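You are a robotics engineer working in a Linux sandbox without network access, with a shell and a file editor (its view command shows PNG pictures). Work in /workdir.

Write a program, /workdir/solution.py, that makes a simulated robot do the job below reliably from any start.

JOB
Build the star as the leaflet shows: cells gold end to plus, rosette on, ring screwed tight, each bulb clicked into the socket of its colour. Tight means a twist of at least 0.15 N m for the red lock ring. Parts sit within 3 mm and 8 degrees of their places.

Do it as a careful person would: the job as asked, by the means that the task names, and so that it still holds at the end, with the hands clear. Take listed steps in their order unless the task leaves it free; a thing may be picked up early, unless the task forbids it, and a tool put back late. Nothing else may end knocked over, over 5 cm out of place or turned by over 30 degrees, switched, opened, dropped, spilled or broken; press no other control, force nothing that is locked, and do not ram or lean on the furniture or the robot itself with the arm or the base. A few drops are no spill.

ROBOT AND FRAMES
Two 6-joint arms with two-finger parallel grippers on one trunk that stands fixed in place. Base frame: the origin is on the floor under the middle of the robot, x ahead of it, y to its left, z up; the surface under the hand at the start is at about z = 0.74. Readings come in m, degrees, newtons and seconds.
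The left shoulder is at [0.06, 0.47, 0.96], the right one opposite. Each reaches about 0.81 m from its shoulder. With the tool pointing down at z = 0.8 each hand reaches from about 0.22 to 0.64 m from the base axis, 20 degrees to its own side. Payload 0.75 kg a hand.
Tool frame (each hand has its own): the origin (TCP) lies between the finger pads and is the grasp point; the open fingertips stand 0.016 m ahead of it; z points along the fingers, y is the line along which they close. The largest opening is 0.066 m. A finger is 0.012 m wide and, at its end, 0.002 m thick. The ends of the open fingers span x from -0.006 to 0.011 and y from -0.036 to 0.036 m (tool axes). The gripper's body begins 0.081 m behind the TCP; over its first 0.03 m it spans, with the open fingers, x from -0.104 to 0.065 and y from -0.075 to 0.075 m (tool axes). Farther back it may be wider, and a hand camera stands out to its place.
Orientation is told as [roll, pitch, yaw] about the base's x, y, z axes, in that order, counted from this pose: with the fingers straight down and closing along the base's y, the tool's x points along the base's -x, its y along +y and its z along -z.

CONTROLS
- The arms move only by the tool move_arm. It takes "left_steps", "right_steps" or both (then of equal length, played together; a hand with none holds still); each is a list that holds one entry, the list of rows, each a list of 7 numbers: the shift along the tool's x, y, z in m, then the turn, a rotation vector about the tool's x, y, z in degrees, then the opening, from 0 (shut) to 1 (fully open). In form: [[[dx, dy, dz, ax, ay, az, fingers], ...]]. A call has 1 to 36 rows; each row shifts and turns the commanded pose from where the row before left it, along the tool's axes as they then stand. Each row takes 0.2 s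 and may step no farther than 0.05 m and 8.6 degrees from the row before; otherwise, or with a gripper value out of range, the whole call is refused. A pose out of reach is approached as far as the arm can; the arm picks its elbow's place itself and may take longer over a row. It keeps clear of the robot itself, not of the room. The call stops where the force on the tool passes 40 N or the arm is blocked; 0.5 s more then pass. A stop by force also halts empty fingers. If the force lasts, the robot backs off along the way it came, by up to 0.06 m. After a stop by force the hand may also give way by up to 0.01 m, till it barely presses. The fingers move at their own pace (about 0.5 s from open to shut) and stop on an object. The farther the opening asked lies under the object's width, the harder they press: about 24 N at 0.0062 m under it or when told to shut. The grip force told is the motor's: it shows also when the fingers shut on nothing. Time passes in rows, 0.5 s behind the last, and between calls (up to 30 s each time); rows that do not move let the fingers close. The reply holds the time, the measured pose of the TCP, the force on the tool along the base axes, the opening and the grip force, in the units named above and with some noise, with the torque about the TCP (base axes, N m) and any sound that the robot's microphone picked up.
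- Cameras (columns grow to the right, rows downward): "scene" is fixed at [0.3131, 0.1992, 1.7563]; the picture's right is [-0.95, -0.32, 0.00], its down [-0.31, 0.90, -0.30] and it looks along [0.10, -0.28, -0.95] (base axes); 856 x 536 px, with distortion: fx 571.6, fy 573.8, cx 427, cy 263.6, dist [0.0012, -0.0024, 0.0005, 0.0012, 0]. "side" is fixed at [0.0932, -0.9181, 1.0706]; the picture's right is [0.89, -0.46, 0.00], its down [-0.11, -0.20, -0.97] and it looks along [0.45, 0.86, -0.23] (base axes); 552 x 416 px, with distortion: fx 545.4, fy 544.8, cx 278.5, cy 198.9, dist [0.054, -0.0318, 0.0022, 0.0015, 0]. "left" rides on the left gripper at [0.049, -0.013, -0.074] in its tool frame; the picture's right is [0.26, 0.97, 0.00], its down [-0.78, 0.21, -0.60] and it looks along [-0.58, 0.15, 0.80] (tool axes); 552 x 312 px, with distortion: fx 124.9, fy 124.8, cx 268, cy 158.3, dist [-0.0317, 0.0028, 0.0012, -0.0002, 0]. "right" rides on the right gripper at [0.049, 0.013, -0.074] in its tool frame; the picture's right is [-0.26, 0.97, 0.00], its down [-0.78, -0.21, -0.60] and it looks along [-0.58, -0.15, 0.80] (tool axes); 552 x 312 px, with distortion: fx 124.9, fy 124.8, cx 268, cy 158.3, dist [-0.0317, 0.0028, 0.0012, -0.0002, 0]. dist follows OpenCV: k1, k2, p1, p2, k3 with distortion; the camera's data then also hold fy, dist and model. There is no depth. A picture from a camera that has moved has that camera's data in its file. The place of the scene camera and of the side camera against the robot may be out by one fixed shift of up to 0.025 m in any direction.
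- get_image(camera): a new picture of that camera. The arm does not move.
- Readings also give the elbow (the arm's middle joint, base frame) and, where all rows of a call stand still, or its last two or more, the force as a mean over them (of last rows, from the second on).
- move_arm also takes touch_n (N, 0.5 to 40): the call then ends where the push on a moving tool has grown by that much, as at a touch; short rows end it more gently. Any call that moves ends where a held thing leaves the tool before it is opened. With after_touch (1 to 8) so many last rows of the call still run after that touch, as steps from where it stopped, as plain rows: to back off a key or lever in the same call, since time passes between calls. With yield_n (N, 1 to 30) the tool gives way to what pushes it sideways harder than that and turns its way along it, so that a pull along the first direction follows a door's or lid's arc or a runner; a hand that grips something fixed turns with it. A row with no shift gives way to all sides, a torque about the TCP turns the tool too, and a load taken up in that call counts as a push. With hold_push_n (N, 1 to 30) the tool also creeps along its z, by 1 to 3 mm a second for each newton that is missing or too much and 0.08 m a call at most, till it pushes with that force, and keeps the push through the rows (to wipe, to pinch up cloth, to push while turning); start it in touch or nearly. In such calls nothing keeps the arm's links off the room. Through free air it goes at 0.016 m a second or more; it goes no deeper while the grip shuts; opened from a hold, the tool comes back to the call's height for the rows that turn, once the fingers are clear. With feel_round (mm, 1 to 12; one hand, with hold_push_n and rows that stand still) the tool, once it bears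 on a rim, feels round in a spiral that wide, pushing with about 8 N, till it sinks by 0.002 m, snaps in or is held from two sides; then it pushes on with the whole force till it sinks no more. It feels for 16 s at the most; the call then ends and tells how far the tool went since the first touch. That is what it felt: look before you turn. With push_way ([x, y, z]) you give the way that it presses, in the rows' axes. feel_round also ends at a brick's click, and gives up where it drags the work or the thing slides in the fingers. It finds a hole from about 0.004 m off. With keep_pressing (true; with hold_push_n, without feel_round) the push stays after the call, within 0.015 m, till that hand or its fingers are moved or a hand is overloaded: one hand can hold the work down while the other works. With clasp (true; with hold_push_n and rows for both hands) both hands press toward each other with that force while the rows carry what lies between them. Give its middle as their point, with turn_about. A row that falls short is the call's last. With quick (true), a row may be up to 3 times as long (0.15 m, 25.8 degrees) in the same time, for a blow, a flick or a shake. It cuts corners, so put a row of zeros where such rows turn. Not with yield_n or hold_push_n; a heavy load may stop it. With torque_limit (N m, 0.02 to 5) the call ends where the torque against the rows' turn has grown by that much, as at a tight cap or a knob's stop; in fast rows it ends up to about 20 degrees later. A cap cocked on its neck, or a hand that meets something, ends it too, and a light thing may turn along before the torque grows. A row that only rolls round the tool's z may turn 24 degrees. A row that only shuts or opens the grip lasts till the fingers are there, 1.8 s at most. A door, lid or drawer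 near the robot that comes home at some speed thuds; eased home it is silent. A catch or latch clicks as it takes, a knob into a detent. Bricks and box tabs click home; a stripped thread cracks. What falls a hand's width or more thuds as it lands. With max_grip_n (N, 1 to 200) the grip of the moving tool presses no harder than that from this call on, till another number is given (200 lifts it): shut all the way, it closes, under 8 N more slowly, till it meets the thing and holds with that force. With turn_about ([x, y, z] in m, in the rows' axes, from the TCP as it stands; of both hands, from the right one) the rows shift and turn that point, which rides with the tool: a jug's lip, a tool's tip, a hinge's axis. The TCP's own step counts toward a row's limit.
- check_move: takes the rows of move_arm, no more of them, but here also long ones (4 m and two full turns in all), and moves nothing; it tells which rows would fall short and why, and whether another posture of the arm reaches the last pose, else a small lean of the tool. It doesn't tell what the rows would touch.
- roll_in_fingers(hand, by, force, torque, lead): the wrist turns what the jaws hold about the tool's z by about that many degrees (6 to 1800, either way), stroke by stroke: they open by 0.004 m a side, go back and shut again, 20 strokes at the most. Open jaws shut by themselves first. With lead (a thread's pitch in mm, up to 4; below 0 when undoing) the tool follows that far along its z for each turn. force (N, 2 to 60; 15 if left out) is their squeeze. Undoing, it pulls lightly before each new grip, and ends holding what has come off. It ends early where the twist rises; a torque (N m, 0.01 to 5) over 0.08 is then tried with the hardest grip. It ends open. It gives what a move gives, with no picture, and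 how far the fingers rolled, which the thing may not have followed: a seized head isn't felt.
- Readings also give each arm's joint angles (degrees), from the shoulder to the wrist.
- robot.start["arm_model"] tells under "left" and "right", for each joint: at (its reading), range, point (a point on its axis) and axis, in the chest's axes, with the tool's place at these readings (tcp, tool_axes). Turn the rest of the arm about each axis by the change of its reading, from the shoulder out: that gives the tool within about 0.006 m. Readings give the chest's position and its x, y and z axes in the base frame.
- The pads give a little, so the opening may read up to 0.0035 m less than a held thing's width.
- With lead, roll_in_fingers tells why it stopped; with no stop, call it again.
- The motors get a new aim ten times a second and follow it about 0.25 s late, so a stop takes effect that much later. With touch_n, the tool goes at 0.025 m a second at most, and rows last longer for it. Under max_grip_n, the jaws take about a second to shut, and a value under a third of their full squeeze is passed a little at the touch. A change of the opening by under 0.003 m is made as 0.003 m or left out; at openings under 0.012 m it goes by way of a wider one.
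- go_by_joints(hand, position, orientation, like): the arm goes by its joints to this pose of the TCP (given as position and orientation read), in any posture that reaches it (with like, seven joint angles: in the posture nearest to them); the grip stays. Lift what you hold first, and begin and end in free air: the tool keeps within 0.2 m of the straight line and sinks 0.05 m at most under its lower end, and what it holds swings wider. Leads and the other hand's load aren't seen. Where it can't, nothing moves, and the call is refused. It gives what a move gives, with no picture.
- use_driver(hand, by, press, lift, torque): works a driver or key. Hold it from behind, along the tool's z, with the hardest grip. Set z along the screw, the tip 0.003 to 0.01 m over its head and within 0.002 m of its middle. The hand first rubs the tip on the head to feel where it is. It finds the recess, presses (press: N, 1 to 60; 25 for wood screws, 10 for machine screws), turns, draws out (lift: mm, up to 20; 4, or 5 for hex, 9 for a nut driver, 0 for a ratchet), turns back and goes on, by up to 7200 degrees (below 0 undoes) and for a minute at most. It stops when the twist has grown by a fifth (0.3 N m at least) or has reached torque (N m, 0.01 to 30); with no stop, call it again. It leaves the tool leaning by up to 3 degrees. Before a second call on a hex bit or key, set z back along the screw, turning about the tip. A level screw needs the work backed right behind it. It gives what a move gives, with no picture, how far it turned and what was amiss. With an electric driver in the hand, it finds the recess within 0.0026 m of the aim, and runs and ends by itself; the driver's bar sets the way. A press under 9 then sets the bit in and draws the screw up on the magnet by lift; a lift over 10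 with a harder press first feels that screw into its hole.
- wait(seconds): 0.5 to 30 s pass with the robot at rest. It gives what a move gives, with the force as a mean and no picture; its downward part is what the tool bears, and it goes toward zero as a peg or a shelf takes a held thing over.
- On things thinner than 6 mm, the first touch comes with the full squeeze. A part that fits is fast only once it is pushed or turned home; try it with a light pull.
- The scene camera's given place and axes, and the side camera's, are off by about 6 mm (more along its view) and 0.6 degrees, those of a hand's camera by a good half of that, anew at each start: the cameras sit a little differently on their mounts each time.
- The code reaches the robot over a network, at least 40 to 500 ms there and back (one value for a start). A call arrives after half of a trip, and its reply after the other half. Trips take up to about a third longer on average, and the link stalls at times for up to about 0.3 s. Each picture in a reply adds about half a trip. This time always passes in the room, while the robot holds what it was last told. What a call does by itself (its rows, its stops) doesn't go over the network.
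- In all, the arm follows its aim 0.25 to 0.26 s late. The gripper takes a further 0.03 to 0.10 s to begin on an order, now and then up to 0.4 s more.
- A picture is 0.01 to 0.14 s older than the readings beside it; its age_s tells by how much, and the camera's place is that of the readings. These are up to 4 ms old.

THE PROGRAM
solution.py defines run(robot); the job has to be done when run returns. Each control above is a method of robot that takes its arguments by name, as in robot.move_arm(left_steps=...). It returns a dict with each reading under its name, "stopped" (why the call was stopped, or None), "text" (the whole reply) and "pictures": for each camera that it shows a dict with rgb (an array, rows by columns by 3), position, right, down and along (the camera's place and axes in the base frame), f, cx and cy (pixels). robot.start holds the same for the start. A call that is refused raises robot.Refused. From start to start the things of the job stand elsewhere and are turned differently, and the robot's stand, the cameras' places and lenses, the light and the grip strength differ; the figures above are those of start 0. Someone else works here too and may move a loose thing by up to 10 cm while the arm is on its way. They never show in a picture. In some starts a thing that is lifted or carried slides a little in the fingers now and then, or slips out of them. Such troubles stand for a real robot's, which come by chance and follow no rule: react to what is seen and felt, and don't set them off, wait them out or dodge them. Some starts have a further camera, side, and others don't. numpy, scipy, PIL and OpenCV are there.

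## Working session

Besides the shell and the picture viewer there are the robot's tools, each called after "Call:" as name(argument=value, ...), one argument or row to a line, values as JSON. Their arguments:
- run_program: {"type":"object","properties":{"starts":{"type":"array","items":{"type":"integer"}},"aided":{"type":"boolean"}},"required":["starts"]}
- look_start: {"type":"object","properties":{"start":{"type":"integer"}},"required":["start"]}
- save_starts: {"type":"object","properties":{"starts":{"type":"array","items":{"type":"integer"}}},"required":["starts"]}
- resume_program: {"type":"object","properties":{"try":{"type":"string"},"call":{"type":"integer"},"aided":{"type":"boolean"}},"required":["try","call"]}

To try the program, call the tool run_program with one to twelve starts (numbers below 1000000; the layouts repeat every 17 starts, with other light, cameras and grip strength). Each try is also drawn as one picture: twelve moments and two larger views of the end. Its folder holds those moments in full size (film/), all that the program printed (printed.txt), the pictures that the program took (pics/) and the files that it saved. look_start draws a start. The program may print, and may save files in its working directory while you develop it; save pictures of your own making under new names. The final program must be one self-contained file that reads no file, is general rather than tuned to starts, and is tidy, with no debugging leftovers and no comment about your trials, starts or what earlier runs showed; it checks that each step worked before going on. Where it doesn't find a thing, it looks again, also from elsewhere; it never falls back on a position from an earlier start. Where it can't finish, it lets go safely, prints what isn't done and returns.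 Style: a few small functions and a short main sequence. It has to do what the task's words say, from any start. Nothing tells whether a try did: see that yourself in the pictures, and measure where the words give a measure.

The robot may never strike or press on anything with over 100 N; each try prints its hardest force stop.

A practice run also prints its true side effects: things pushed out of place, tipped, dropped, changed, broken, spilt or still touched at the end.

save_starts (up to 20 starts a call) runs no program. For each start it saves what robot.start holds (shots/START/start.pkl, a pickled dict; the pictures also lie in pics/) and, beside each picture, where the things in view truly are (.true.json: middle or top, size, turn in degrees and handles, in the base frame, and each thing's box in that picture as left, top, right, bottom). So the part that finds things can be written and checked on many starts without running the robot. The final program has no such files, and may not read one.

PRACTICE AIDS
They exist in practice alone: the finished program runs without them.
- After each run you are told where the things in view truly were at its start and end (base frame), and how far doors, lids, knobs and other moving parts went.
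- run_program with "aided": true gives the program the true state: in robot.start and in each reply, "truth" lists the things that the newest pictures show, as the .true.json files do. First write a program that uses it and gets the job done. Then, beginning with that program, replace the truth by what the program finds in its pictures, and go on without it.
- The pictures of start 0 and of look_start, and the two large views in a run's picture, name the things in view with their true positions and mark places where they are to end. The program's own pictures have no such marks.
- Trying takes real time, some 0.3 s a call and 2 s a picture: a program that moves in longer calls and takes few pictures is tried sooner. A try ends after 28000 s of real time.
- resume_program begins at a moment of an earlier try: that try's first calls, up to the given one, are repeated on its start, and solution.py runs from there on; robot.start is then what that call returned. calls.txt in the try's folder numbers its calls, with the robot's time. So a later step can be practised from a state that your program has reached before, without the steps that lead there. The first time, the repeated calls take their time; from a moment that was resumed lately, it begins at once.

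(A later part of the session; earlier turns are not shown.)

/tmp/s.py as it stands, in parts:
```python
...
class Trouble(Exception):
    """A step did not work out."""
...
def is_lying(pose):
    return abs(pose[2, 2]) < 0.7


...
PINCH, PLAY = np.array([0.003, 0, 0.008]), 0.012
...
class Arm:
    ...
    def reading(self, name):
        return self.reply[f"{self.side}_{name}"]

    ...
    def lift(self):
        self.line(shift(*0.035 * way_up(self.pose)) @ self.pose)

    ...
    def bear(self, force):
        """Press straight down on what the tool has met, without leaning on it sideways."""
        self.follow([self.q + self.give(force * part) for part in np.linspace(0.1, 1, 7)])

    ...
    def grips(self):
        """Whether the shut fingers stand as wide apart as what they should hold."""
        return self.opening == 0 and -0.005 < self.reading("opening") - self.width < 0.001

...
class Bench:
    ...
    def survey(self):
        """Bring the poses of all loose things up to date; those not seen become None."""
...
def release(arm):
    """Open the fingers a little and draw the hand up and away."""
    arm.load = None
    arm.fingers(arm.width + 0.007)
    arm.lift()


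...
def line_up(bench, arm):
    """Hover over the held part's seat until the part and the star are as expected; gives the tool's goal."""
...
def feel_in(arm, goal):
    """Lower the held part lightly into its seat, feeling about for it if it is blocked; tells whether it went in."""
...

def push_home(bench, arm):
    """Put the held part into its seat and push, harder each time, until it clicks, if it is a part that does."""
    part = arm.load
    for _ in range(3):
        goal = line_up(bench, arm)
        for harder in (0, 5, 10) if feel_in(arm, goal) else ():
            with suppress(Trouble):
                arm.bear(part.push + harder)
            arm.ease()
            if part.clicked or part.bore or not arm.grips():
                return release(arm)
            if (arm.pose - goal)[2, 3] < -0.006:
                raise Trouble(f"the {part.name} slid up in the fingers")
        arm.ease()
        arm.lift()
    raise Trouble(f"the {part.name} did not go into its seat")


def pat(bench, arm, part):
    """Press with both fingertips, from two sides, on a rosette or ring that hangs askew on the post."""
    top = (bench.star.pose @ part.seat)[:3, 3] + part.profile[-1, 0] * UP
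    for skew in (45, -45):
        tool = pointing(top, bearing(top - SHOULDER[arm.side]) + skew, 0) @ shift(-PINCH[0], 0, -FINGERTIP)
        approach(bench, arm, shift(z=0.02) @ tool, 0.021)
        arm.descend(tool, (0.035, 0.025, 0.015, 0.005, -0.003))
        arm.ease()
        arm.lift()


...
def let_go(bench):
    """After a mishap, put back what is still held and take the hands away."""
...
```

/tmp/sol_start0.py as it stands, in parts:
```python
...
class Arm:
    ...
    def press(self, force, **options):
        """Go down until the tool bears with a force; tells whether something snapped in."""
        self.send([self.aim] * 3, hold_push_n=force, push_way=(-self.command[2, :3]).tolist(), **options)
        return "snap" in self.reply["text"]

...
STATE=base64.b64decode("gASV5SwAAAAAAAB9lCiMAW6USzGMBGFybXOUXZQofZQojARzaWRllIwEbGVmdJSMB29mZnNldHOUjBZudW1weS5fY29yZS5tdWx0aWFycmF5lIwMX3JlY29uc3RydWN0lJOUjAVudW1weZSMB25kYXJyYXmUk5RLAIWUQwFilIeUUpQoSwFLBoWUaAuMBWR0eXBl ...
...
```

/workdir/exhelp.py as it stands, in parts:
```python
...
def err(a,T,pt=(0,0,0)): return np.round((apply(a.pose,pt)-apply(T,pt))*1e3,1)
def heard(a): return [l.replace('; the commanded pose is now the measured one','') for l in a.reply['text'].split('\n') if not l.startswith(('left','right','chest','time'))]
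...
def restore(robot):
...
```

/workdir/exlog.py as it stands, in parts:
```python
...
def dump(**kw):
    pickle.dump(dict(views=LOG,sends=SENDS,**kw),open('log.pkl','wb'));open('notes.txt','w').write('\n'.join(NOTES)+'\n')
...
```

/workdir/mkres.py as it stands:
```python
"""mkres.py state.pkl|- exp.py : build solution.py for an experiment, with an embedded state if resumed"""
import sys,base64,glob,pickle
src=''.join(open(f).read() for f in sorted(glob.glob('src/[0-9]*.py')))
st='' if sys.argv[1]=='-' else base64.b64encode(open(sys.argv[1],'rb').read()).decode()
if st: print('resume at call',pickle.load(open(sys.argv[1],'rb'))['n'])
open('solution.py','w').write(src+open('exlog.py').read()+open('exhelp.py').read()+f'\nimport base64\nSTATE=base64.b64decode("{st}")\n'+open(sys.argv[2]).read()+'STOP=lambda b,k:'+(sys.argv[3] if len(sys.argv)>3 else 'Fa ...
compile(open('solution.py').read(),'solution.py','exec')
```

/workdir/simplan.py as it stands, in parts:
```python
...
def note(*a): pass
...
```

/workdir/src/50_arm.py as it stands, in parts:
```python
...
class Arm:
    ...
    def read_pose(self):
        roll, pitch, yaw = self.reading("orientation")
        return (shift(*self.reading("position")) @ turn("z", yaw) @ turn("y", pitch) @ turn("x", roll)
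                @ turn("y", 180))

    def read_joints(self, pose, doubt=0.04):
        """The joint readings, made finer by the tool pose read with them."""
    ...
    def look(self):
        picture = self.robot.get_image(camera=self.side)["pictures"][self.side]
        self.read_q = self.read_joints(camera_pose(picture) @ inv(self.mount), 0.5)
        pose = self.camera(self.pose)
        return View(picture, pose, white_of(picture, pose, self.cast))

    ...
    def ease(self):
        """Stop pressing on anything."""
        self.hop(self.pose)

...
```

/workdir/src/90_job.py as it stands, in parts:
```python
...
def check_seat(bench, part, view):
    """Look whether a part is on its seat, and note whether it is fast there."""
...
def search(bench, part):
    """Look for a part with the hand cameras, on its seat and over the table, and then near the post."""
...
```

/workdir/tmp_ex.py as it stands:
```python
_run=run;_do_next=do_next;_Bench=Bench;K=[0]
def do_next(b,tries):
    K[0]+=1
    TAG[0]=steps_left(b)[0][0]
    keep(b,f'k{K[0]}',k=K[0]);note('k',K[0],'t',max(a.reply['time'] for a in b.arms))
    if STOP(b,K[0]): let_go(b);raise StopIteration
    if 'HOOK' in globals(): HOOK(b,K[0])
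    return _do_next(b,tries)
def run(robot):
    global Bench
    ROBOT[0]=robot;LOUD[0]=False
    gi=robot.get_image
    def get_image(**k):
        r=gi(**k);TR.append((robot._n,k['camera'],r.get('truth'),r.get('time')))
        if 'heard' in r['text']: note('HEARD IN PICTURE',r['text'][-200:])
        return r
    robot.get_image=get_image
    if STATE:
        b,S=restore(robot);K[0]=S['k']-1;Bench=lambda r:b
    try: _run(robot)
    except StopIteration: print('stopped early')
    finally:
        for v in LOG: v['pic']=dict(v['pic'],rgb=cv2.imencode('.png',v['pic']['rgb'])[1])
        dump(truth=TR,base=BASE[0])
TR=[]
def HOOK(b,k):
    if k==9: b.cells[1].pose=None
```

```bash
cd /workdir && for r in 050_start127 050_start132 066_start267 049_start113 049_start110 049_start111 066_start416; do echo "## $r"; awk '/fit the first cell/,/fit the rosette/' runs/$r/notes.txt | grep -v "kept\| k \|plan\|detour\|=====\|down\|carry" | sed 's/  */ /g; s/\[ /[/g; s/ \]/]/g' | cut -c1-130 | awk '/grip/{if(n)printf "%s",b; b="";n=0} {b=b $0 "\n"} /pressed.*False/{n=1} END{if(n)printf "%s",b}'; done
```

```text
## 050_start127
[131] grip first cell left (180, 0, 0) 0.014 2.0
[134] close first cell 0.7 0.9 [3.4 0.9 0.6 -0.2 -0.6 0.]
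[140] close first cell 0.43 0.93 [-1. -0.5 -1.2 -0.8 -0.3 0.]
[143] close first cell 0.57 0.93 [1.1 -0.4 -0.6 1.2 1.4 -0.]
[143] hover [-0.2 -0.3 -0.3 -0.2 -0.4 0.2]
[146] in [1.2 0.1 7.9]
[148] pressed [2.1 -1.2 5.7] [0.1 0.7 0.3] False [-1.5, 2.2, 14.6] []
[150] pressed [0.1 0.5 0.3] [-0.2 1. -1.4] False [4.5, -5.9, 18.3] []
[152] pressed [-0.3 0.8 -1.3] [-0.2 1.1 -1.9] False [2.7, -3.5, 24.0] []
[157] close first cell 0.37 0.9 [-3.6 0.4 1. -1. -3.3 0.]
[157] hover False
[161] in [-0.2 1.1 2.8]
[163] pressed [-0.1 0.6 2.3] [-0.5 1.6 -0.6] True [1.5, -1.9, 13.4] ['heard: snap']
[167] close first cell 0.63 0.93 [-0.5 1. -1.2 0.2 3. -0.]
[167] seat [-0.5 1. -1.2 0.2 3. -0.] True True
## 050_start132
[144] grip second cell right (180, -15, 0) 0.014 2.6
[147] close second cell 0.67 0.96 [4.6 2.8 -0.1 -0.1 -0.5 0.]
[153] close second cell 0.52 0.96 [-1.2 -0.1 -1.3 0.8 1.4 -0.]
[155] close second cell 0.65 0.98 [-2.9 -0.5 0.9 -0.2 -2.2 -0.]
[155] hover [-0.9 -0.1 0.8 0.1 0.1 0.1]
[158] in [-0.3 0.5 5.5]
[160] pressed [-0. 0.7 1.5] [-0.3 0.9 1.1] False [5.5, 12.3, 21.5] []
[162] pressed [-0.2 0.7 1.4] [-0.2 0.9 1.] False [7.7, 15.3, 27.1] []
[164] pressed [-0.2 0.7 1.3] [-0.3 0.9 0.8] False [4.6, 9.4, 29.4] []
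[169] close second cell 0.59 0.9 [1.2 0.1 -0.7 0.3 0.9 -0.]
[169] hover False
[173] in [-2.4 -0.3 2.1]
[175] pressed [-2.1 -0. 2.] [-2.2 -0.2 -0.2] False [3.1, 6.0, 18.7] []
[177] pressed [-2.1 -0.2 0.1] [-2.1 -0.1 -0.4] False [-0.7, -2.5, 25.9] []
[179] pressed [-2. -0.2 -0.] [-2.1 -0. -0.7] False [7.6, 15.4, 30.9] []
[183] close second cell 0.59 0.88 [2.1 -2.1 0.9 -0.8 -0.1 0.]
[183] seat [2.1 -2.1 0.9 -0.8 -0.1 0.] True True
## 066_start267
[151] grip first cell right (180, 15, 0) 0.014 3.8
[154] close first cell 0.37 0.78 [5. 0.6 -1.7 -0.7 -0.3 0.]
[160] close first cell 0.31 0.77 [-3.5 0.8 0.8 1. -0.5 -0.]
[162] close first cell 0.54 0.9 [-3.5 0.1 0.9 -0.4 -0.6 0.]
[162] hover [-0.3 -0.5 0.9 0. -0.2 -0.]
[165] in [-1. 0.2 9.4]
[166] rubbed [-2.6 -2.8 4.9]
[168] pressed [-1.9 -1.9 4.1] [-2. -2.6 0.9] False [-0.9, -0.7, 16.4] []
[170] pressed [-2.1 -2.3 0.7] [-2. -2.8 0.7] False [6.3, 5.3, 24.8] []
[172] pressed [-2.3 -2.6 0.5] [-2.1 -3. 0.8] False [5.2, 6.7, 28.2] []
[177] close first cell 0.3 0.75 [0.4 1.1 -1.7 1.6 -1.9 0.]
[177] hover False
[181] in [-0.1 0.1 5.8]
[183] pressed [2.6 -0.8 3.4] [2.5 -2.9 -1.6] True [8.0, 7.9, 14.8] ['heard: snap']
[187] close first cell 0.57 0.77 [-2.3 4.3 2. 0.4 1.6 0.]
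[187] seat [1.8 3.4 -1. -3.3 3.2 0.] True True
## 049_start113
[153] grip second cell left (0, 0, 0) 0.014 2.2
[156] close second cell 0.41 0.89 [2.4 1. 2.5 -1.5 0. 0.]
[162] close second cell 0.5 0.83 [-1.3 -0.4 0.4 2.8 0.1 -0.]
[164] close second cell 0.43 0.94 [4.9 1.6 4.1 -2. -3.3 0.]
[164] hover [-0.4 0.5 -0.2 -0.1 -0.1 -0.1]
[167] in [-0.6 0.2 3.9]
[169] pressed [0.5 0.1 2.2] [0.3 1.2 -3.1] False [-3.9, 8.3, 14.9] []
[171] pressed [0.5 0.8 -2.7] [-0.9 2.8 -9.9] False [2.6, -3.9, 18.9] []
[173] pressed [-0.7 3. -9.4] [-0.7 2.8 -10.1] False [10.7, -18.5, 31.1] []
[178] close second cell 0.37 0.76 [-4.8 0.5 1.6 -0.3 -1.8 0.]
[178] hover [-1.1 -7.5 0.6 5. -0.5 0.]
[181] in [-1. 1.9 3.5]
[183] pressed [-0.9 1.6 -2.7] [0.1 3.6 -7.7] False [7.3, -12.6, 19.2] []
[185] pressed [0.4 3.2 -7.3] [0.4 2.7 -8.1] False [5.7, -9.0, 25.4] []
[187] pressed [0.5 3. -7.5] [0.3 2.7 -8.2] False [3.0, -5.8, 30.5] []
[192] close second cell 0.26 0.78 [-4.8 0.7 1.5 1.1 -3.6 -0.]
[192] hover [-0.1 0.3 0.1 0. -0.1 -0.1]
[195] in [0.1 0.1 5.6]
[197] pressed [0.3 -0. -0.9] [-0. 3. -7.8] False [8.6, -11.2, 17.4] []
[199] pressed [0.2 2.7 -7.4] [0. 2.4 -8.2] False [8.2, -15.9, 26.8] []
[201] pressed [0.1 3.2 -7.2] [-0.1 2.1 -8.2] False [-5.9, 11.0, 25.0] []
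[204] TROUBLE the second cell did not go into its seat
[207] close second cell 0.2 0.81 [-5.6 0.5 1.1 0.2 -3. 0.]
## 049_start110
[129] grip first cell left (0, 0, 0) 0.014 2.0
[132] close first cell 0.69 0.91 [2.3 1.6 0.2 0.1 0.2 0.]
[138] close first cell 0.54 0.93 [0.3 1.2 1.2 -1.2 0.3 0.]
[140] close first cell 0.48 0.93 [4.1 0.5 3.2 0.4 -1.3 -0.]
[140] hover [-0.5 0.1 0.1 -0.1 -0.4 0.1]
[143] in [0.9 0.5 6.1]
[145] pressed [2.6 -1.3 2.] [1.9 1.2 -3.1] False [3.5, -3.6, 12.7] []
[147] pressed [1.9 1.2 -3.] [2.2 1.2 -4.4] True [5.2, -8.3, 19.7] ['heard: snap']
[151] close first cell 0.61 0.96 [1.1 0.1 -0.4 -0.7 -0.9 -0.]
[151] seat [1.1 0.1 -0.4 -0.7 -0.9 -0.] True True
## 049_start111
[147] grip first cell left (0, 0, 0) 0.014 2.0
[150] close first cell 0.43 0.91 [2. 0.8 -0.4 0.2 -0.1 0.]
[156] close first cell 0.57 0.89 [1.1 0.3 0.9 -0.1 -2.1 0.]
[158] close first cell 0.57 0.94 [-0.2 -0.1 -0.1 0.5 0.9 -0.]
[158] hover [-0.6 -0. 0.7 -0. 0. -0.]
[161] in [0.5 -1.5 8.8]
[162] rubbed [0.1 -0.3 4.4]
[164] pressed [0.2 -0.6 4.2] [-0.2 -0.1 1.1] False [8.3, -12.0, 14.9] []
[166] pressed [-0.1 -0. 1.] [0.1 0.2 -3.] True [9.8, -13.8, 19.5] ['heard: snap']
[170] close first cell 0.74 0.93 [4.3 -0.7 0.8 -0.7 -6.3 0.]
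[170] seat [4.3 -0.7 0.8 -0.7 -6.3 0.] True True
## 066_start416
[173] grip second cell left (0, 30, 0) 0.014 3.3
[176] close second cell 0.63 0.95 [1.5 1.5 1.2 -0.4 0.3 0.]
[182] close second cell 0.33 0.95 [0. 1.1 0.8 -0.3 -1.8 0.]
[184] close second cell 0.54 0.87 [0.5 0.2 0.5 0.5 0.3 -0.]
[184] hover [0.8 1.5 0.6 0. -0.1 0.]
[187] in [0.3 -0.5 8.4]
[189] pressed [1.4 -1.9 6.1] [1.3 0.2 0.5] False [2.3, -3.3, 17.0] []
[191] pressed [1.1 0. 0.6] [1.1 0.9 -3.3] True [0.5, 2.8, 20.3] ['heard: snap']
[195] close second cell 0.56 0.83 [3.8 -0.3 2.2 0.8 -4.5 -0.]
[195] seat [3.8 -0.3 2.2 0.8 -4.5 -0.] True True
```

```bash
cd /workdir && cat exlog.py; for r in 066_start288 066_start267 050_start127 050_start132; do echo $r; grep -n "kept\|pressed.*False" runs/$r/notes.txt | grep -B1 -m3 pressed | cut -c1-60; done; sed -n 108,118p runs/066_start288/calls.txt
```

```text
import pickle,time
LOG=[]
np.set_printoptions(linewidth=200,suppress=True,precision=2)
_look=Arm.look
def look(self):
    v=_look(self)
    LOG.append(dict(h=self.side,pic=v.picture,pose=v.pose,tool=self.pose,read_q=self.read_q,n=self.robot._n,opening=self.reading('opening'),tag=TAG[0],cast=self.cast,by=__import__('sys')._getframe(1).f_code.co_name))
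    return v
Arm.look=look
TAG=['']
NOTES=[]
ROBOT=[None]
def note(*a):
    s=f'[{getattr(ROBOT[0],"_n",0)-1+BASE[0]}] '+' '.join(str(x) for x in a);NOTES.append(s)
    if LOUD[0]: print(s)
LOUD=[True];BASE=[0]
def dump(**kw):
    pickle.dump(dict(views=LOG,sends=SENDS,**kw),open('log.pkl','wb'));open('notes.txt','w').write('\n'.join(NOTES)+'\n')
def true(r,name): return [t for t in r['truth'] if t['name']==name]
def mm(step): return np.round(np.asarray(step)*[1e3,1e3,1e3,1,1,1],1)
SENDS=[]
_send=Arm.send
def send(self,aims,**o):
    r=dict(h=self.side,q0=self.read_q,aim0=self.aim,aims=np.array(aims),o=o,by=[f.name for f in __import__('traceback').extract_stack()[-4:-1]],n=self.robot._n-1+BASE[0],t0=self.reply['time'],opening=self.opening)
    d=_send(self,aims,**o);r.update(q1=self.read_q,t1=self.reply['time'],force=self.reading('force'),torque=self.reading('ft_torque'),stopped=self.reply.get('stopped'),offsets=self.offsets);SENDS.append(r);return d
Arm.send=send
_hop=Arm.hop
def hop(self,goal):
    r=dict(h=self.side,q0=self.read_q,aim0=self.aim,o={},by=[f.name for f in __import__('traceback').extract_stack()[-4:-1]],n=self.robot._n-1+BASE[0],t0=self.reply['time'],opening=self.opening)
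    try: _hop(self,goal)
    finally: r.update(aims=np.array([self.aim]),q1=self.read_q,t1=self.reply['time'],force=self.reading('force'),torque=self.reading('ft_torque'),stopped=self.reply.get('stopped'),offsets=self.offsets);SENDS.append(r)
Arm.hop=hop
_scene=Bench.scene
def scene(self):
    v=_scene(self);LOG.append(dict(h='scene',pic=v.picture,pose=v.pose,n=self.robot._n,tag=TAG[0],by=__import__('sys')._getframe(1).f_code.co_name));return v
Bench.scene=scene
066_start288
22:[92] kept k4
34:[109]   pressed [ 0.7 -0.6  3.6] [-0.1 -0.4 -0.4] False [
35:[111]   pressed [ 0.1 -0.3 -0.3] [-0.  -0.5 -0.7] False [
36:[113]   pressed [ 0.1 -0.3 -0.4] [-0.1 -0.6 -0.8] False [
066_start267
53:[149] kept k7
66:[168]   pressed [-1.9 -1.9  4.1] [-2.  -2.6  0.9] False [
67:[170]   pressed [-2.1 -2.3  0.7] [-2.  -2.8  0.7] False [
68:[172]   pressed [-2.3 -2.6  0.5] [-2.1 -3.   0.8] False [
050_start127
42:[130] kept k6
54:[148]   pressed [ 2.1 -1.2  5.7] [0.1 0.7 0.3] False [-1.
55:[150]   pressed [0.1 0.5 0.3] [-0.2  1.  -1.4] False [4.5
56:[152]   pressed [-0.3  0.8 -1.3] [-0.2  1.1 -1.9] False [
050_start132
55:[142] kept k7
67:[160]   pressed [-0.   0.7  1.5] [-0.3  0.9  1.1] False [
68:[162]   pressed [-0.2  0.7  1.4] [-0.2  0.9  1. ] False [
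69:[164]   pressed [-0.2  0.7  1.3] [-0.3  0.9  0.8] False [
108 250.6 s go_by_joints
109 252.8 s move_arm
110 253.6 s go_by_joints
111 255.9 s move_arm
112 256.7 s go_by_joints
113 259.0 s move_arm
114 259.9 s go_by_joints
115 260.7 s go_by_joints
116 262.4 s move_arm
117 263.6 s move_arm
118 263.7 s get_image
```

```bash
cd /workdir && cat > mk27.py <<'EOF'
import base64,subprocess,sys
C=[('066_start288',4,113,0,0),('066_start267',7,172,1,0),('050_start127',6,152,0,0),('050_start132',7,164,1,1)]
T={}
for r,k,call,side,cell in C:
    t=float([l for l in open(f'runs/{r}/calls.txt') if l.split()[0]==str(call)][0].split()[1])
    T[t]=(base64.b64encode(open(f'runs/{r}/k{k}.pkl','rb').read()).decode(),side,cell)
open('tmp_ex.py','w').write(f'TABLE27={T!r}\n'+open(sys.argv[1]).read())
subprocess.run(['python3','mkres.py','-','tmp_ex.py'])
EOF
cat > e27.py <<'EOF'
def show(b,tag):
    T=b.robot.get_image(camera='side' if False else 'scene')['truth']
    T2=b.robot.get_image(camera=ARM[0].side)['truth'];T=T+[t for t in T2 if t not in T]
    st=[t for t in T if 'star' in t['name']][0]
    print(tag,'star',st['centre'],st['yaw'],st['tilt'],[(t['centre'],t['yaw'],t['tilt'],t['foot_top_z']) for t in T if t['name'].endswith('cell') and t['centre'][2]>.755])
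ARM=[None]
def run(robot):
    global STATE
    s,side,cell=TABLE27[min(TABLE27,key=lambda t:abs(t-robot.start['time']))];STATE=base64.b64decode(s)
    b,S=restore(robot);arm=ARM[0]=b.arms[side];part=b.cells[cell]
    for a in b.arms:
        a.command=a.read_pose();a.read_q=a.aim=a.read_joints(a.command)
    arm.opening,arm.width=0,.014
    arm.ease();print(heard(arm));show(b,'held')
    release(arm);show(b,'released')
    check_seat(b,part,arm.look())
    let_go(b);b.survey()
    search(b,part);show(b,'after');print(part.seated,part.clicked)
    dump()
EOF
python3 mk27.py e27.py
```

```text
(no output)
```

Call:
resume_program(
  try="066_start288",
  call=113,
  aided=true,
)

```text
start 288: the program ran to its end; ended at 302 s after 31 calls; force stops 0; side effects: none; picture: runs/067_start288/film.png
truly, at the start (base frame, m): star frame middle [0.574, 0.05, 0.771], turned -90.0 degrees; gold rosette middle [0.617, 0.322, 0.746], turned 94.0 degrees; green bulb middle [0.377, -0.067, 0.751], turned 116.0 degrees; white bulb middle [0.629, -0.18, 0.751], turned 145.0 degrees; red bulb middle [0.554, -0.412, 0.751], turned -137.0 degrees; orange bulb middle [0.481, -0.437, 0.751], turned 139.0 degrees; blue bulb middle [0.678, -0.26, 0.751], turned 126.0 degrees; yellow bulb middle [0.402, -0.136, 0.751], turned 133.0 degrees; penlight cell middle [0.396, 0.182, 0.747], turned 71.0 degrees; penlight cell middle [0.719, 0.431, 0.747], turned -97.0 degrees; red lock ring middle [0.41, 0.409, 0.746], turned -108.0 degrees; cell rest middle [0.47, 0.29, 0.744], turned -90.0 degrees; bulb holder middle [0.51, -0.25, 0.749], turned -90.0 degrees
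truly, at the end (base frame, m): star frame middle [0.434, 0.011, 0.771], turned -73.0 degrees; gold rosette middle [0.617, 0.322, 0.746], turned 94.0 degrees; green bulb middle [0.368, -0.243, 0.751], turned 117.0 degrees; white bulb middle [0.629, -0.18, 0.751], turned 145.0 degrees; red bulb middle [0.554, -0.412, 0.751], turned -137.0 degrees; orange bulb middle [0.481, -0.437, 0.751], turned 139.0 degrees; blue bulb middle [0.678, -0.26, 0.751], turned 126.0 degrees; yellow bulb middle [0.402, -0.136, 0.751], turned 133.0 degrees; penlight cell middle [0.458, 0.018, 0.765], turned -73.0 degrees; penlight cell middle [0.719, 0.431, 0.747], turned -97.0 degrees; red lock ring middle [0.41, 0.409, 0.746], turned -108.0 degrees; bulb holder middle [0.51, -0.25, 0.749], turned -90.0 degrees; cell rest middle [0.47, 0.29, 0.744], turned -90.0 degrees; leaflet middle [0.867, -0.067, 0.873], turned -87.0 degrees
[]
held star [0.434, 0.011, 0.771] -73.0 0 [([0.458, 0.018, 0.767], -72.0, 19, [0.756, 0.778])]
released star [0.434, 0.011, 0.771] -73.0 0 [([0.458, 0.018, 0.767], -72.0, 19, [0.756, 0.778])]
[100]     close first cell 0.54 0.8 [ 1.2 -0.6 -0.6 -1.8 -1.1 -0. ]
[100]   seat [-3.1  1.8 -0.3  0.2  1.5  0. ] True True
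[109]     close first cell 0.56 0.93 [-0.7  0.9  0.1  0.5 -5.   0.1]
[109]   seat [-0.7  0.9  0.1  0.5 -5.   0.1] True True
[116]   pressed in [-0.4 -0.3  2.6] [-4.5 -0.3 -1.9] [-0.6, -1.6, 18.8] ['heard: snap']
[121]     close first cell 0.59 0.92 [ 0.9  0.9 -0.4  2.  -3.6  0. ]
[121]   seat [ 0.9  0.9 -0.4  2.  -3.6  0. ] True True
after star [0.434, 0.011, 0.771] -73.0 0 [([0.458, 0.018, 0.765], -73.0, 10, [0.757, 0.773])]
True True
```

Call:
resume_program(
  try="066_start267",
  call=172,
  aided=true,
)

```text
start 267: the program ran to its end; ended at 458 s after 33 calls; force stops 0; side effects: none; picture: runs/068_start267/film.png
truly, at the start (base frame, m): star frame middle [0.598, -0.082, 0.771], turned -89.0 degrees; gold rosette middle [0.647, 0.168, 0.746], turned 175.0 degrees; green bulb middle [0.322, -0.064, 0.751], turned -179.0 degrees; white bulb middle [0.689, -0.307, 0.751], turned 66.0 degrees; red bulb middle [0.513, -0.277, 0.751], turned 78.0 degrees; orange bulb middle [0.385, -0.171, 0.751], turned 135.0 degrees; blue bulb middle [0.313, -0.216, 0.751], turned -146.0 degrees; yellow bulb middle [0.387, -0.299, 0.751], turned -19.0 degrees; penlight cell middle [0.391, -0.034, 0.747], turned -13.0 degrees; penlight cell middle [0.497, 0.212, 0.747], turned 4.0 degrees; red lock ring middle [0.348, 0.261, 0.746], turned 91.0 degrees; cell rest middle [0.47, 0.14, 0.744], turned -90.0 degrees
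truly, at the end (base frame, m): star frame middle [0.413, -0.009, 0.771], turned -131.0 degrees; gold rosette middle [0.647, 0.168, 0.746], turned 175.0 degrees; green bulb middle [0.245, -0.123, 0.751], turned -136.0 degrees; white bulb middle [0.689, -0.307, 0.751], turned 66.0 degrees; red bulb middle [0.513, -0.277, 0.751], turned 78.0 degrees; orange bulb middle [0.368, -0.403, 0.751], turned 104.0 degrees; blue bulb middle [0.313, -0.216, 0.751], turned -146.0 degrees; yellow bulb middle [0.387, -0.299, 0.751], turned -19.0 degrees; penlight cell middle [0.488, 0.313, 0.747], turned 161.0 degrees; penlight cell middle [0.433, -0.026, 0.765], turned -130.0 degrees; red lock ring middle [0.348, 0.261, 0.746], turned 91.0 degrees; cell rest middle [0.47, 0.14, 0.744], turned -90.0 degrees; bulb holder middle [0.51, -0.4, 0.749], turned -90.0 degrees
[]
held star [0.413, -0.009, 0.771] -131.0 0 [([0.433, -0.026, 0.767], -130.0, 5, [0.759, 0.776])]
released star [0.413, -0.009, 0.771] -131.0 0 [([0.433, -0.026, 0.767], -130.0, 5, [0.759, 0.776])]
[157]     close first cell 0.5 0.73 [-0.6  0.4  3.7  1.7  0.5  0. ]
[157]   seat [ 1.3  0.   1.8  1.3  0.2 -0. ] True True
[166]     close first cell 0.59 0.82 [-1.1  0.5 -0.6 -2.5  2.2 -0. ]
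[166]   seat [-1.1  0.5 -0.6 -2.5  2.2 -0. ] True True
[174]   pressed in [-0.1 -0.5  2.1] [-2.3  1.3 -2.1] [9.8, -11.3, 20.6] ['heard: snap']
[180]     close first cell 0.7 0.85 [ 1.1  0.2 -1.1 -2.8  5.8 -0. ]
[180]   seat [ 1.1  0.2 -1.1 -2.8  5.8 -0. ] True True
after star [0.413, -0.009, 0.771] -131.0 0 [([0.433, -0.026, 0.765], -130.0, 23, [0.756, 0.774])]
True True
```

Call:
resume_program(
  try="050_start127",
  call=152,
  aided=true,
)

```text
start 127: the program ran to its end; ended at 379 s after 31 calls; force stops 0; side effects: none; picture: runs/069_start127/film.png
truly, at the start (base frame, m): star frame middle [0.636, 0.11, 0.771], turned 11.0 degrees; gold rosette middle [0.698, 0.439, 0.746], turned 155.0 degrees; green bulb middle [0.334, -0.327, 0.751], turned -110.0 degrees; white bulb middle [0.654, -0.162, 0.751], turned -114.0 degrees; red bulb middle [0.387, -0.22, 0.751], turned 50.0 degrees; orange bulb middle [0.406, -0.082, 0.751], turned -66.0 degrees; blue bulb middle [0.396, -0.151, 0.751], turned -160.0 degrees; yellow bulb middle [0.633, -0.364, 0.751], turned -84.0 degrees; penlight cell middle [0.411, 0.011, 0.747], turned -110.0 degrees; penlight cell middle [0.329, 0.129, 0.747], turned -94.0 degrees; red lock ring middle [0.285, 0.403, 0.746], turned 28.0 degrees; bulb holder middle [0.51, -0.2, 0.749], turned -90.0 degrees; cell rest middle [0.47, 0.34, 0.744], turned -90.0 degrees
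truly, at the end (base frame, m): star frame middle [0.407, 0.043, 0.771], turned 11.0 degrees; gold rosette middle [0.698, 0.439, 0.746], turned 155.0 degrees; green bulb middle [0.334, -0.327, 0.751], turned -110.0 degrees; white bulb middle [0.654, -0.162, 0.751], turned -114.0 degrees; red bulb middle [0.387, -0.22, 0.751], turned 50.0 degrees; orange bulb middle [0.493, -0.402, 0.751], turned 72.0 degrees; blue bulb middle [0.533, -0.483, 0.751], turned 60.0 degrees; yellow bulb middle [0.633, -0.364, 0.751], turned -84.0 degrees; penlight cell middle [0.248, -0.081, 0.747], turned -147.0 degrees; penlight cell middle [0.402, 0.069, 0.765], turned 12.0 degrees; red lock ring middle [0.285, 0.403, 0.746], turned 28.0 degrees; cell rest middle [0.47, 0.34, 0.744], turned -90.0 degrees; bulb holder middle [0.51, -0.2, 0.749], turned -90.0 degrees
[]
held star [0.407, 0.043, 0.771] 11.0 0 [([0.402, 0.069, 0.767], 13.0, 18, [0.756, 0.778])]
released star [0.407, 0.043, 0.771] 11.0 0 [([0.402, 0.07, 0.767], 13.0, 18, [0.756, 0.778])]
[138]     close first cell 0.61 0.78 [-1.   2.  -1.7  0.8  3.2 -0. ]
[138]   seat [-0.2  1.8 -2.2 -0.2  1.7 -0. ] True True
[147]     close first cell 0.67 0.91 [ 0.4 -0.2  0.7 -3.9 -4.  -0. ]
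[147]   seat [ 0.4 -0.2  0.7 -3.9 -4.  -0. ] True True
[154]   pressed in [0.2 0.8 1.6] [ 0.6  2.  -2. ] [8.5, -10.5, 20.6] ['heard: snap']
[159]     close first cell 0.7 0.98 [ 2.9 -0.5  1.  -3.7 -3.1 -0. ]
[159]   seat [ 2.9 -0.5  1.  -3.7 -3.1 -0. ] True True
after star [0.407, 0.043, 0.771] 11.0 0 [([0.402, 0.069, 0.765], 12.0, 28, [0.755, 0.774])]
True True
```

Call:
resume_program(
  try="050_start132",
  call=164,
  aided=true,
)

```text
start 132: the program ran to its end; ended at 392 s after 33 calls; force stops 0; side effects: none; picture: runs/070_start132/film.png
truly, at the start (base frame, m): star frame middle [0.599, -0.017, 0.771], turned -97.0 degrees; gold rosette middle [0.665, 0.246, 0.746], turned -159.0 degrees; green bulb middle [0.299, -0.164, 0.751], turned 85.0 degrees; white bulb middle [0.709, -0.24, 0.751], turned -108.0 degrees; red bulb middle [0.36, -0.115, 0.751], turned -174.0 degrees; orange bulb middle [0.632, -0.299, 0.751], turned -44.0 degrees; blue bulb middle [0.62, -0.38, 0.751], turned 136.0 degrees; yellow bulb middle [0.327, -0.278, 0.751], turned 34.0 degrees; penlight cell middle [0.38, 0.008, 0.747], turned -59.0 degrees; penlight cell middle [0.53, 0.41, 0.747], turned 75.0 degrees; red lock ring middle [0.43, 0.329, 0.746], turned 104.0 degrees; bulb holder middle [0.51, -0.3, 0.749], turned -90.0 degrees; cell rest middle [0.47, 0.24, 0.744], turned -90.0 degrees
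truly, at the end (base frame, m): star frame middle [0.43, 0.009, 0.771], turned -77.0 degrees; gold rosette middle [0.665, 0.246, 0.746], turned -159.0 degrees; green bulb middle [0.299, -0.164, 0.751], turned 85.0 degrees; white bulb middle [0.709, -0.24, 0.751], turned -108.0 degrees; red bulb middle [0.378, -0.195, 0.751], turned 121.0 degrees; orange bulb middle [0.632, -0.299, 0.751], turned -44.0 degrees; blue bulb middle [0.62, -0.38, 0.751], turned 136.0 degrees; yellow bulb middle [0.327, -0.278, 0.751], turned 34.0 degrees; penlight cell middle [0.378, -0.003, 0.765], turned -77.0 degrees; penlight cell middle [0.456, 0.015, 0.765], turned -78.0 degrees; red lock ring middle [0.43, 0.329, 0.746], turned 104.0 degrees; cell rest middle [0.47, 0.24, 0.744], turned -90.0 degrees; bulb holder middle [0.51, -0.3, 0.749], turned -90.0 degrees
[]
held star [0.43, 0.009, 0.771] -77.0 0 [([0.378, -0.003, 0.767], -77.0, 35, [0.757, 0.777]), ([0.456, 0.015, 0.765], -78.0, 1, [0.758, 0.772])]
released star [0.43, 0.009, 0.771] -77.0 0 [([0.378, -0.003, 0.767], -77.0, 35, [0.757, 0.777]), ([0.456, 0.015, 0.765], -78.0, 1, [0.758, 0.772])]
[150]     close second cell 0.59 0.83 [-4.   0.8  1.6 -1.7  2.6 -0. ]
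[150]   seat [-4.   0.8  1.6 -1.7  2.6 -0. ] True True
[159]     close second cell 0.57 0.82 [-2.6 -0.8 -0.4 -1.5  1.7 -0. ]
[159]   seat [-2.6 -0.8 -0.4 -1.5  1.7 -0. ] True True
[167]   pressed in [-0.1 -0.6  2.6] [-1.3 -0.7 -0.1] [7.5, -13.7, 20.3] ['heard: snap']
[173]     close second cell 0.74 0.81 [-3.3 -3.  -0.3 -5.8  3.8 -0. ]
[173]   seat [-3.3 -3.  -0.3 -5.8  3.8 -0. ] True True
after star [0.43, 0.009, 0.771] -77.0 0 [([0.378, -0.003, 0.765], -77.0, 43, [0.755, 0.775]), ([0.456, 0.015, 0.765], -78.0, 2, [0.758, 0.772])]
True True
```

```bash
cd /workdir && python3 - <<'EOF'
p='src/80_handling.py'; s=open(p).read()
old=s[s.index('def push_home(bench, arm):'):s.index('def pat(bench')]
new='''def press(arm, goal):
    """Push the held part down, harder each time, until it clicks if it should; tells whether to let go of it.

    A cell that is down but has not clicked is left to be pressed in later: it is wedged and would lift the star.
    """
    part = arm.load
    for harder in (0, 5, 10):
        before = err(arm, goal, PINCH)  # dev
        with suppress(Trouble):
            arm.bear(part.push + harder)
        note('  pressed', before, err(arm, goal, PINCH), part.clicked, arm.reading('force'), heard(arm))  # dev
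        arm.ease()
        if part.clicked or part.bore or not arm.grips():
            return True
        if (arm.pose - goal)[2, 3] < -0.006:
            raise Trouble(f"the {part.name} slid up in the fingers")
    return is_lying(part.seat) and (arm.pose - goal)[2, 3] < 0.003


def push_home(bench, arm):
    """Put the held part into its seat and let go of it; if it does not go in, lift it and line it up anew."""
    for _ in range(3):
        goal = line_up(bench, arm)
        if feel_in(arm, goal) and press(arm, goal):
            return release(arm)
        arm.ease()
        arm.lift()
    raise Trouble(f"the {arm.load.name} did not go into its seat")


'''
s=s.replace(old,new); open(p,'w').write(s)
EOF
python3 build.py /tmp/s.py | grep -v "unused local"
for r in runs/049_* runs/050_* runs/066_*; do grep -H "TROUBLE" $r/notes.txt | sed 's/runs\///; s/\/notes.txt//' | cut -c1-110; done | grep -v start134 | grep -v start136; cat mv.py
```

```text
unused globals set()
unread attrs set()
unused methods set()
1671 lines; longest 120 ; over 120: 0
049_start100:[178] TROUBLE the hand has no room to put the second cell
049_start110:[347] TROUBLE the hand has no room to put the orange bulb
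049_start110:[491] TROUBLE the green bulb is not fast on its seat
049_start111:[72] TROUBLE the second cell is not where it was
049_start111:[141] TROUBLE the first cell is not where it was
049_start111:[341] TROUBLE the hand has no room to put the blue bulb
049_start111:[357] TROUBLE the blue bulb is not where it was
049_start111:[372] TROUBLE the hand has no room to put the blue bulb
049_start112:[409] TROUBLE the fingers found no hold on the red bulb
049_start112:[420] TROUBLE the right hand was stopped (right hand): the force on the tool passed its limit at 
049_start113:[204] TROUBLE the second cell did not go into its seat
049_start115:[72] TROUBLE the star frame is not where it was
050_start127:[172] TROUBLE the second cell is not where it was
050_start127:[182] TROUBLE the second cell is not where it was
050_start127:[192] TROUBLE the second cell is not where it was
050_start128:[78] TROUBLE the hand has no room to put the second cell
050_start128:[344] TROUBLE the hand has no room to put the blue bulb
050_start128:[366] TROUBLE the hand has no room to put the blue bulb
050_start132:[54] TROUBLE the second cell is not where it was
050_start133:[115] TROUBLE the first cell is not where it was
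066_start203:[180] TROUBLE the ring is not where it was
066_start263:[90] TROUBLE the star frame is not where it was
066_start267:[221] TROUBLE the left hand was stopped in row 17 (left hand): the held thing left the tool; the 
066_start288:[153] TROUBLE the second cell is not where it was
066_start402:[154] TROUBLE the second cell is not where it was
066_start416:[160] TROUBLE the hand has no room to put the second cell
"""mv.py RUN...: movements of things between pictures that the program did not handle then"""
import sys,re,pickle,numpy as np
for run in sys.argv[1:]:
    L=pickle.load(open(f'runs/{run}/log.pkl','rb'));base=L.get('base',0)
    grips=[(int(m[1]),'cell' if 'cell' in m[2] else m[2]) for l in open(f'runs/{run}/notes.txt') for m in [re.match(r'\[(\d+)\] (?:grip|nudge) (.*?) (left|right|\d)',l)] if m]
    last={};out=[]
    for n,cam,T,_ in L['truth']:
        n+=base-1;cur=([g for c,g in grips if c<=n] or ['-'])[-1]
        cells=[t for t in T or [] if t['name']=='penlight cell']
        for t in T or []:
            k=t['name'];c=np.array(t['centre'])
            if k=='penlight cell':
                if len(cells)<2: continue
                ks=[x for x in('cellA','cellB') if x in last]
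                if len(ks)<2: k='cellA' if t is cells[0] else 'cellB'
                else:
                    a,b=(np.array(x['centre']) for x in cells);A,B=last['cellA'][1],last['cellB'][1]
                    if t is cells[0]: straight=min(np.linalg.norm(a-A),np.linalg.norm(b-B))<=min(np.linalg.norm(a-B),np.linalg.norm(b-A))
                    k=('cellA','cellB')[int((t is cells[1])==straight)]
            star=[x for x in T if x['name']=='star frame']
            on=star and k!='star frame' and np.linalg.norm(c[:2]-star[0]['centre'][:2])<.14 and c[2]>.762
            if k in last:
                d=np.linalg.norm(c-last[k][1])*1e3;prev=([g for c_,g in grips if c_<=last[k][0]] or ['-'])[-1]
                mine=any(g in t['name'] for g in(cur,prev)) and not(cam=='scene' and last[k][2]=='scene')
                if d>(6 if k=='star frame' else 2.5) and not mine and not on: out.append(f"{last[k][0]}-{n} {k} {d:.0f}mm (at {cur})")
            last[k]=n,c,cam
    print(run,'; '.join(out))
```

```bash
cd /workdir && python3 mv.py $(ls runs | grep ^066_); for r in runs/066_*; do echo $r $(grep -h "twists" $r/notes.txt | sed 's/  */ /g' | cut -c1-70); done; for r in runs/066_*; do echo $r $(grep -h " cal " $r/notes.txt | sed 's/  */ /g; s/array//g' | cut -c1-220| tail -1); done
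```

```text
066_start203 
066_start233 
066_start236 
066_start242 
066_start263 
066_start267 162-177 star frame 23mm (at cell); 178-187 star frame 25mm (at cell)
066_start288 104-118 star frame 24mm (at cell); 119-130 star frame 26mm (at cell)
066_start294 
066_start322 
066_start402 
066_start415 
066_start416 
runs/066_start203 [273] twists [0.25 0.35 0.43] [418.7 14.9 811.3] [10.3, -15.2, 13.7] [
runs/066_start233 [288] twists [0.03 0.1 0.12 0.2 0.27 0.34 0.45 0.51] [408.1 8.3 809.8]
runs/066_start236 [302] twists [0.31 0.54 0.61] [408.6 -2.1 811.7] [11.9, 15.5, 12.4] []
runs/066_start242 [230] twists [0.48 0.5 ] [411. -4.6 811.5] [5.6, 6.1, 11.4] []
runs/066_start263 [310] twists [0.51 0.8 ] [411.3 28. 811.1] [-10.2, 11.1, 8.4] []
runs/066_start267 [343] twists [0.32 0.4 0.59] [411.3 -5.2 812.5] [7.6, 7.5, 11.9] []
runs/066_start288 [291] twists [0.59 0.71] [432.1 15.3 810.7] [-1.7, -0.3, 9.6] []
runs/066_start294 [285] twists [0.13 0.25 0.39 0.5 ] [410.7 30.5 810.6] [2.5, -3.9, 10.4
runs/066_start322 [266] twists [0.48 0.64] [419.9 12.4 811.8] [-11.7, 13.3, 8.2] []
runs/066_start402 [295] twists [0.2 0.34 0.4 0.32 0.35 0.36] [408. 15.9 809.5] [2.9, -4.
runs/066_start415 [283] twists [0.19 0.24 0.38 0.45] [396. 9.6 810.7] [7.0, -10.6, 11.9]
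runs/066_start416 [305] twists [0.39 0.49] [406.5 29.8 810.8] [-0.7, 0.5, 9.9] []
runs/066_start203 [92] cal 24 rms [0.63 0.41 0.6 0.17 0.11 0.11] max [1.8 0.9 1.5 0.3 0.2 0.3] z 738.5 [([ 1.7, -0.3, 0.6, -2. , 1. , -2.6]), ([-1.6, -0.6, 0.8, 5.6, -1.5, -0.7])]
runs/066_start233 [129] cal 24 rms [0.59 0.48 0.35 0.13 0.18 0.11] max [1.5 1.2 0.6 0.4 0.5 0.2] z 738.9 [([-1.8, 0.3, 0.2, 7. , -0.1, 1.4]), ([ 0.6, 0.1, -0.1, 0.2, -2. , 3.5])]
runs/066_start236 [146] cal 24 rms [0.52 0.45 0.62 0.15 0.18 0.12] max [1.2 1.2 1.3 0.3 0.4 0.3] z 739.5 [([ 1.9, -0.3, 0. , -5.3, 1. , -1.6]), ([-1.3, -0.5, 0.4, 2.9, 1.4, -0.4])]
runs/066_start242 [74] cal 24 rms [0.46 0.49 0.5 0.1 0.09 0.08] max [1.2 0.9 0.9 0.3 0.2 0.2] z 739.4 [([-0.4, 0. , -0.2, -0.7, -1.7, 0.7]), ([-0.9, -0.2, 0.3, 0.3, 1.3, 2.2])]
runs/066_start263 [155] cal 24 rms [0.42 0.55 0.65 0.15 0.18 0.08] max [0.9 1.2 1.3 0.4 0.5 0.2] z 738.2 [([ 1.5, -0. , -0.1, -3.2, 1.3, 1.6]), ([-0.3, -0.3, 0.7, 1.3, -1.1, -4.3])]
runs/066_start267 [130] cal 23 rms [0.56 0.54 0.31 0.16 0.18 0.13] max [1.4 1.2 0.6 0.4 0.4 0.2] z 739.3 [([-1.8, 0.2, 0.1, 7.1, -0.1, 1.3]), ([ 0.6, 0.1, -0.2, 0.2, -2. , 3.5])]
runs/066_start288 [92] cal 24 rms [0.56 0.43 0.54 0.19 0.11 0.11] max [1.6 0.9 1.1 0.4 0.2 0.3] z 738.5 [([ 1.7, -0.3, 0.7, -2. , 1.1, -2.6]), ([-1.6, -0.5, 0.7, 5.7, -1.5, -0.8])]
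runs/066_start294 [128] cal 24 rms [0.74 0.56 0.43 0.15 0.22 0.09] max [1.9 1.7 0.7 0.3 0.4 0.2] z 739.2 [([-1.1, 0. , 0. , 4.5, 0.7, -0.2]), ([ 2.3, 0.5, -0.3, -5.4, -1.1, 5.1])]
runs/066_start322 [92] cal 23 rms [0.52 0.29 0.53 0.16 0.11 0.08] max [1.5 0.6 1.2 0.3 0.2 0.2] z 738.6 [([ 1.6, -0.3, 0.7, -2. , 1. , -2.9]), ([-1.6, -0.5, 0.7, 5.7, -1.4, -0.4])]
runs/066_start402 [128] cal 23 rms [0.35 0.34 0.43 0.16 0.17 0.09] max [0.8 0.6 0.9 0.3 0.4 0.2] z 738.6 [([ 0.9, -0.1, 0. , -1.3, 3.5, -1.4]), ([-0.2, -0.3, 0.8, 0.8, 1. , 1.8])]
runs/066_start415 [110] cal 24 rms [0.4 0.46 0.4 0.2 0.11 0.09] max [0.8 1.5 0.8 0.4 0.2 0.2] z 739.0 [([-1. , -0.1, 0.5, 1.9, 0.2, -4.5]), ([ 0.3, 0.2, 0.1, -2.5, 3.3, -1.6])]
runs/066_start416 [128] cal 24 rms [0.49 0.47 0.68 0.15 0.2 0.09] max [1. 1.1 1.3 0.4 0.5 0.2] z 738.3 [([ 1.6, -0.1, -0.1, -3.2, 1.3, 1.5]), ([-0.3, -0.3, 0.7, 1.3, -1.1, -4.3])]
```

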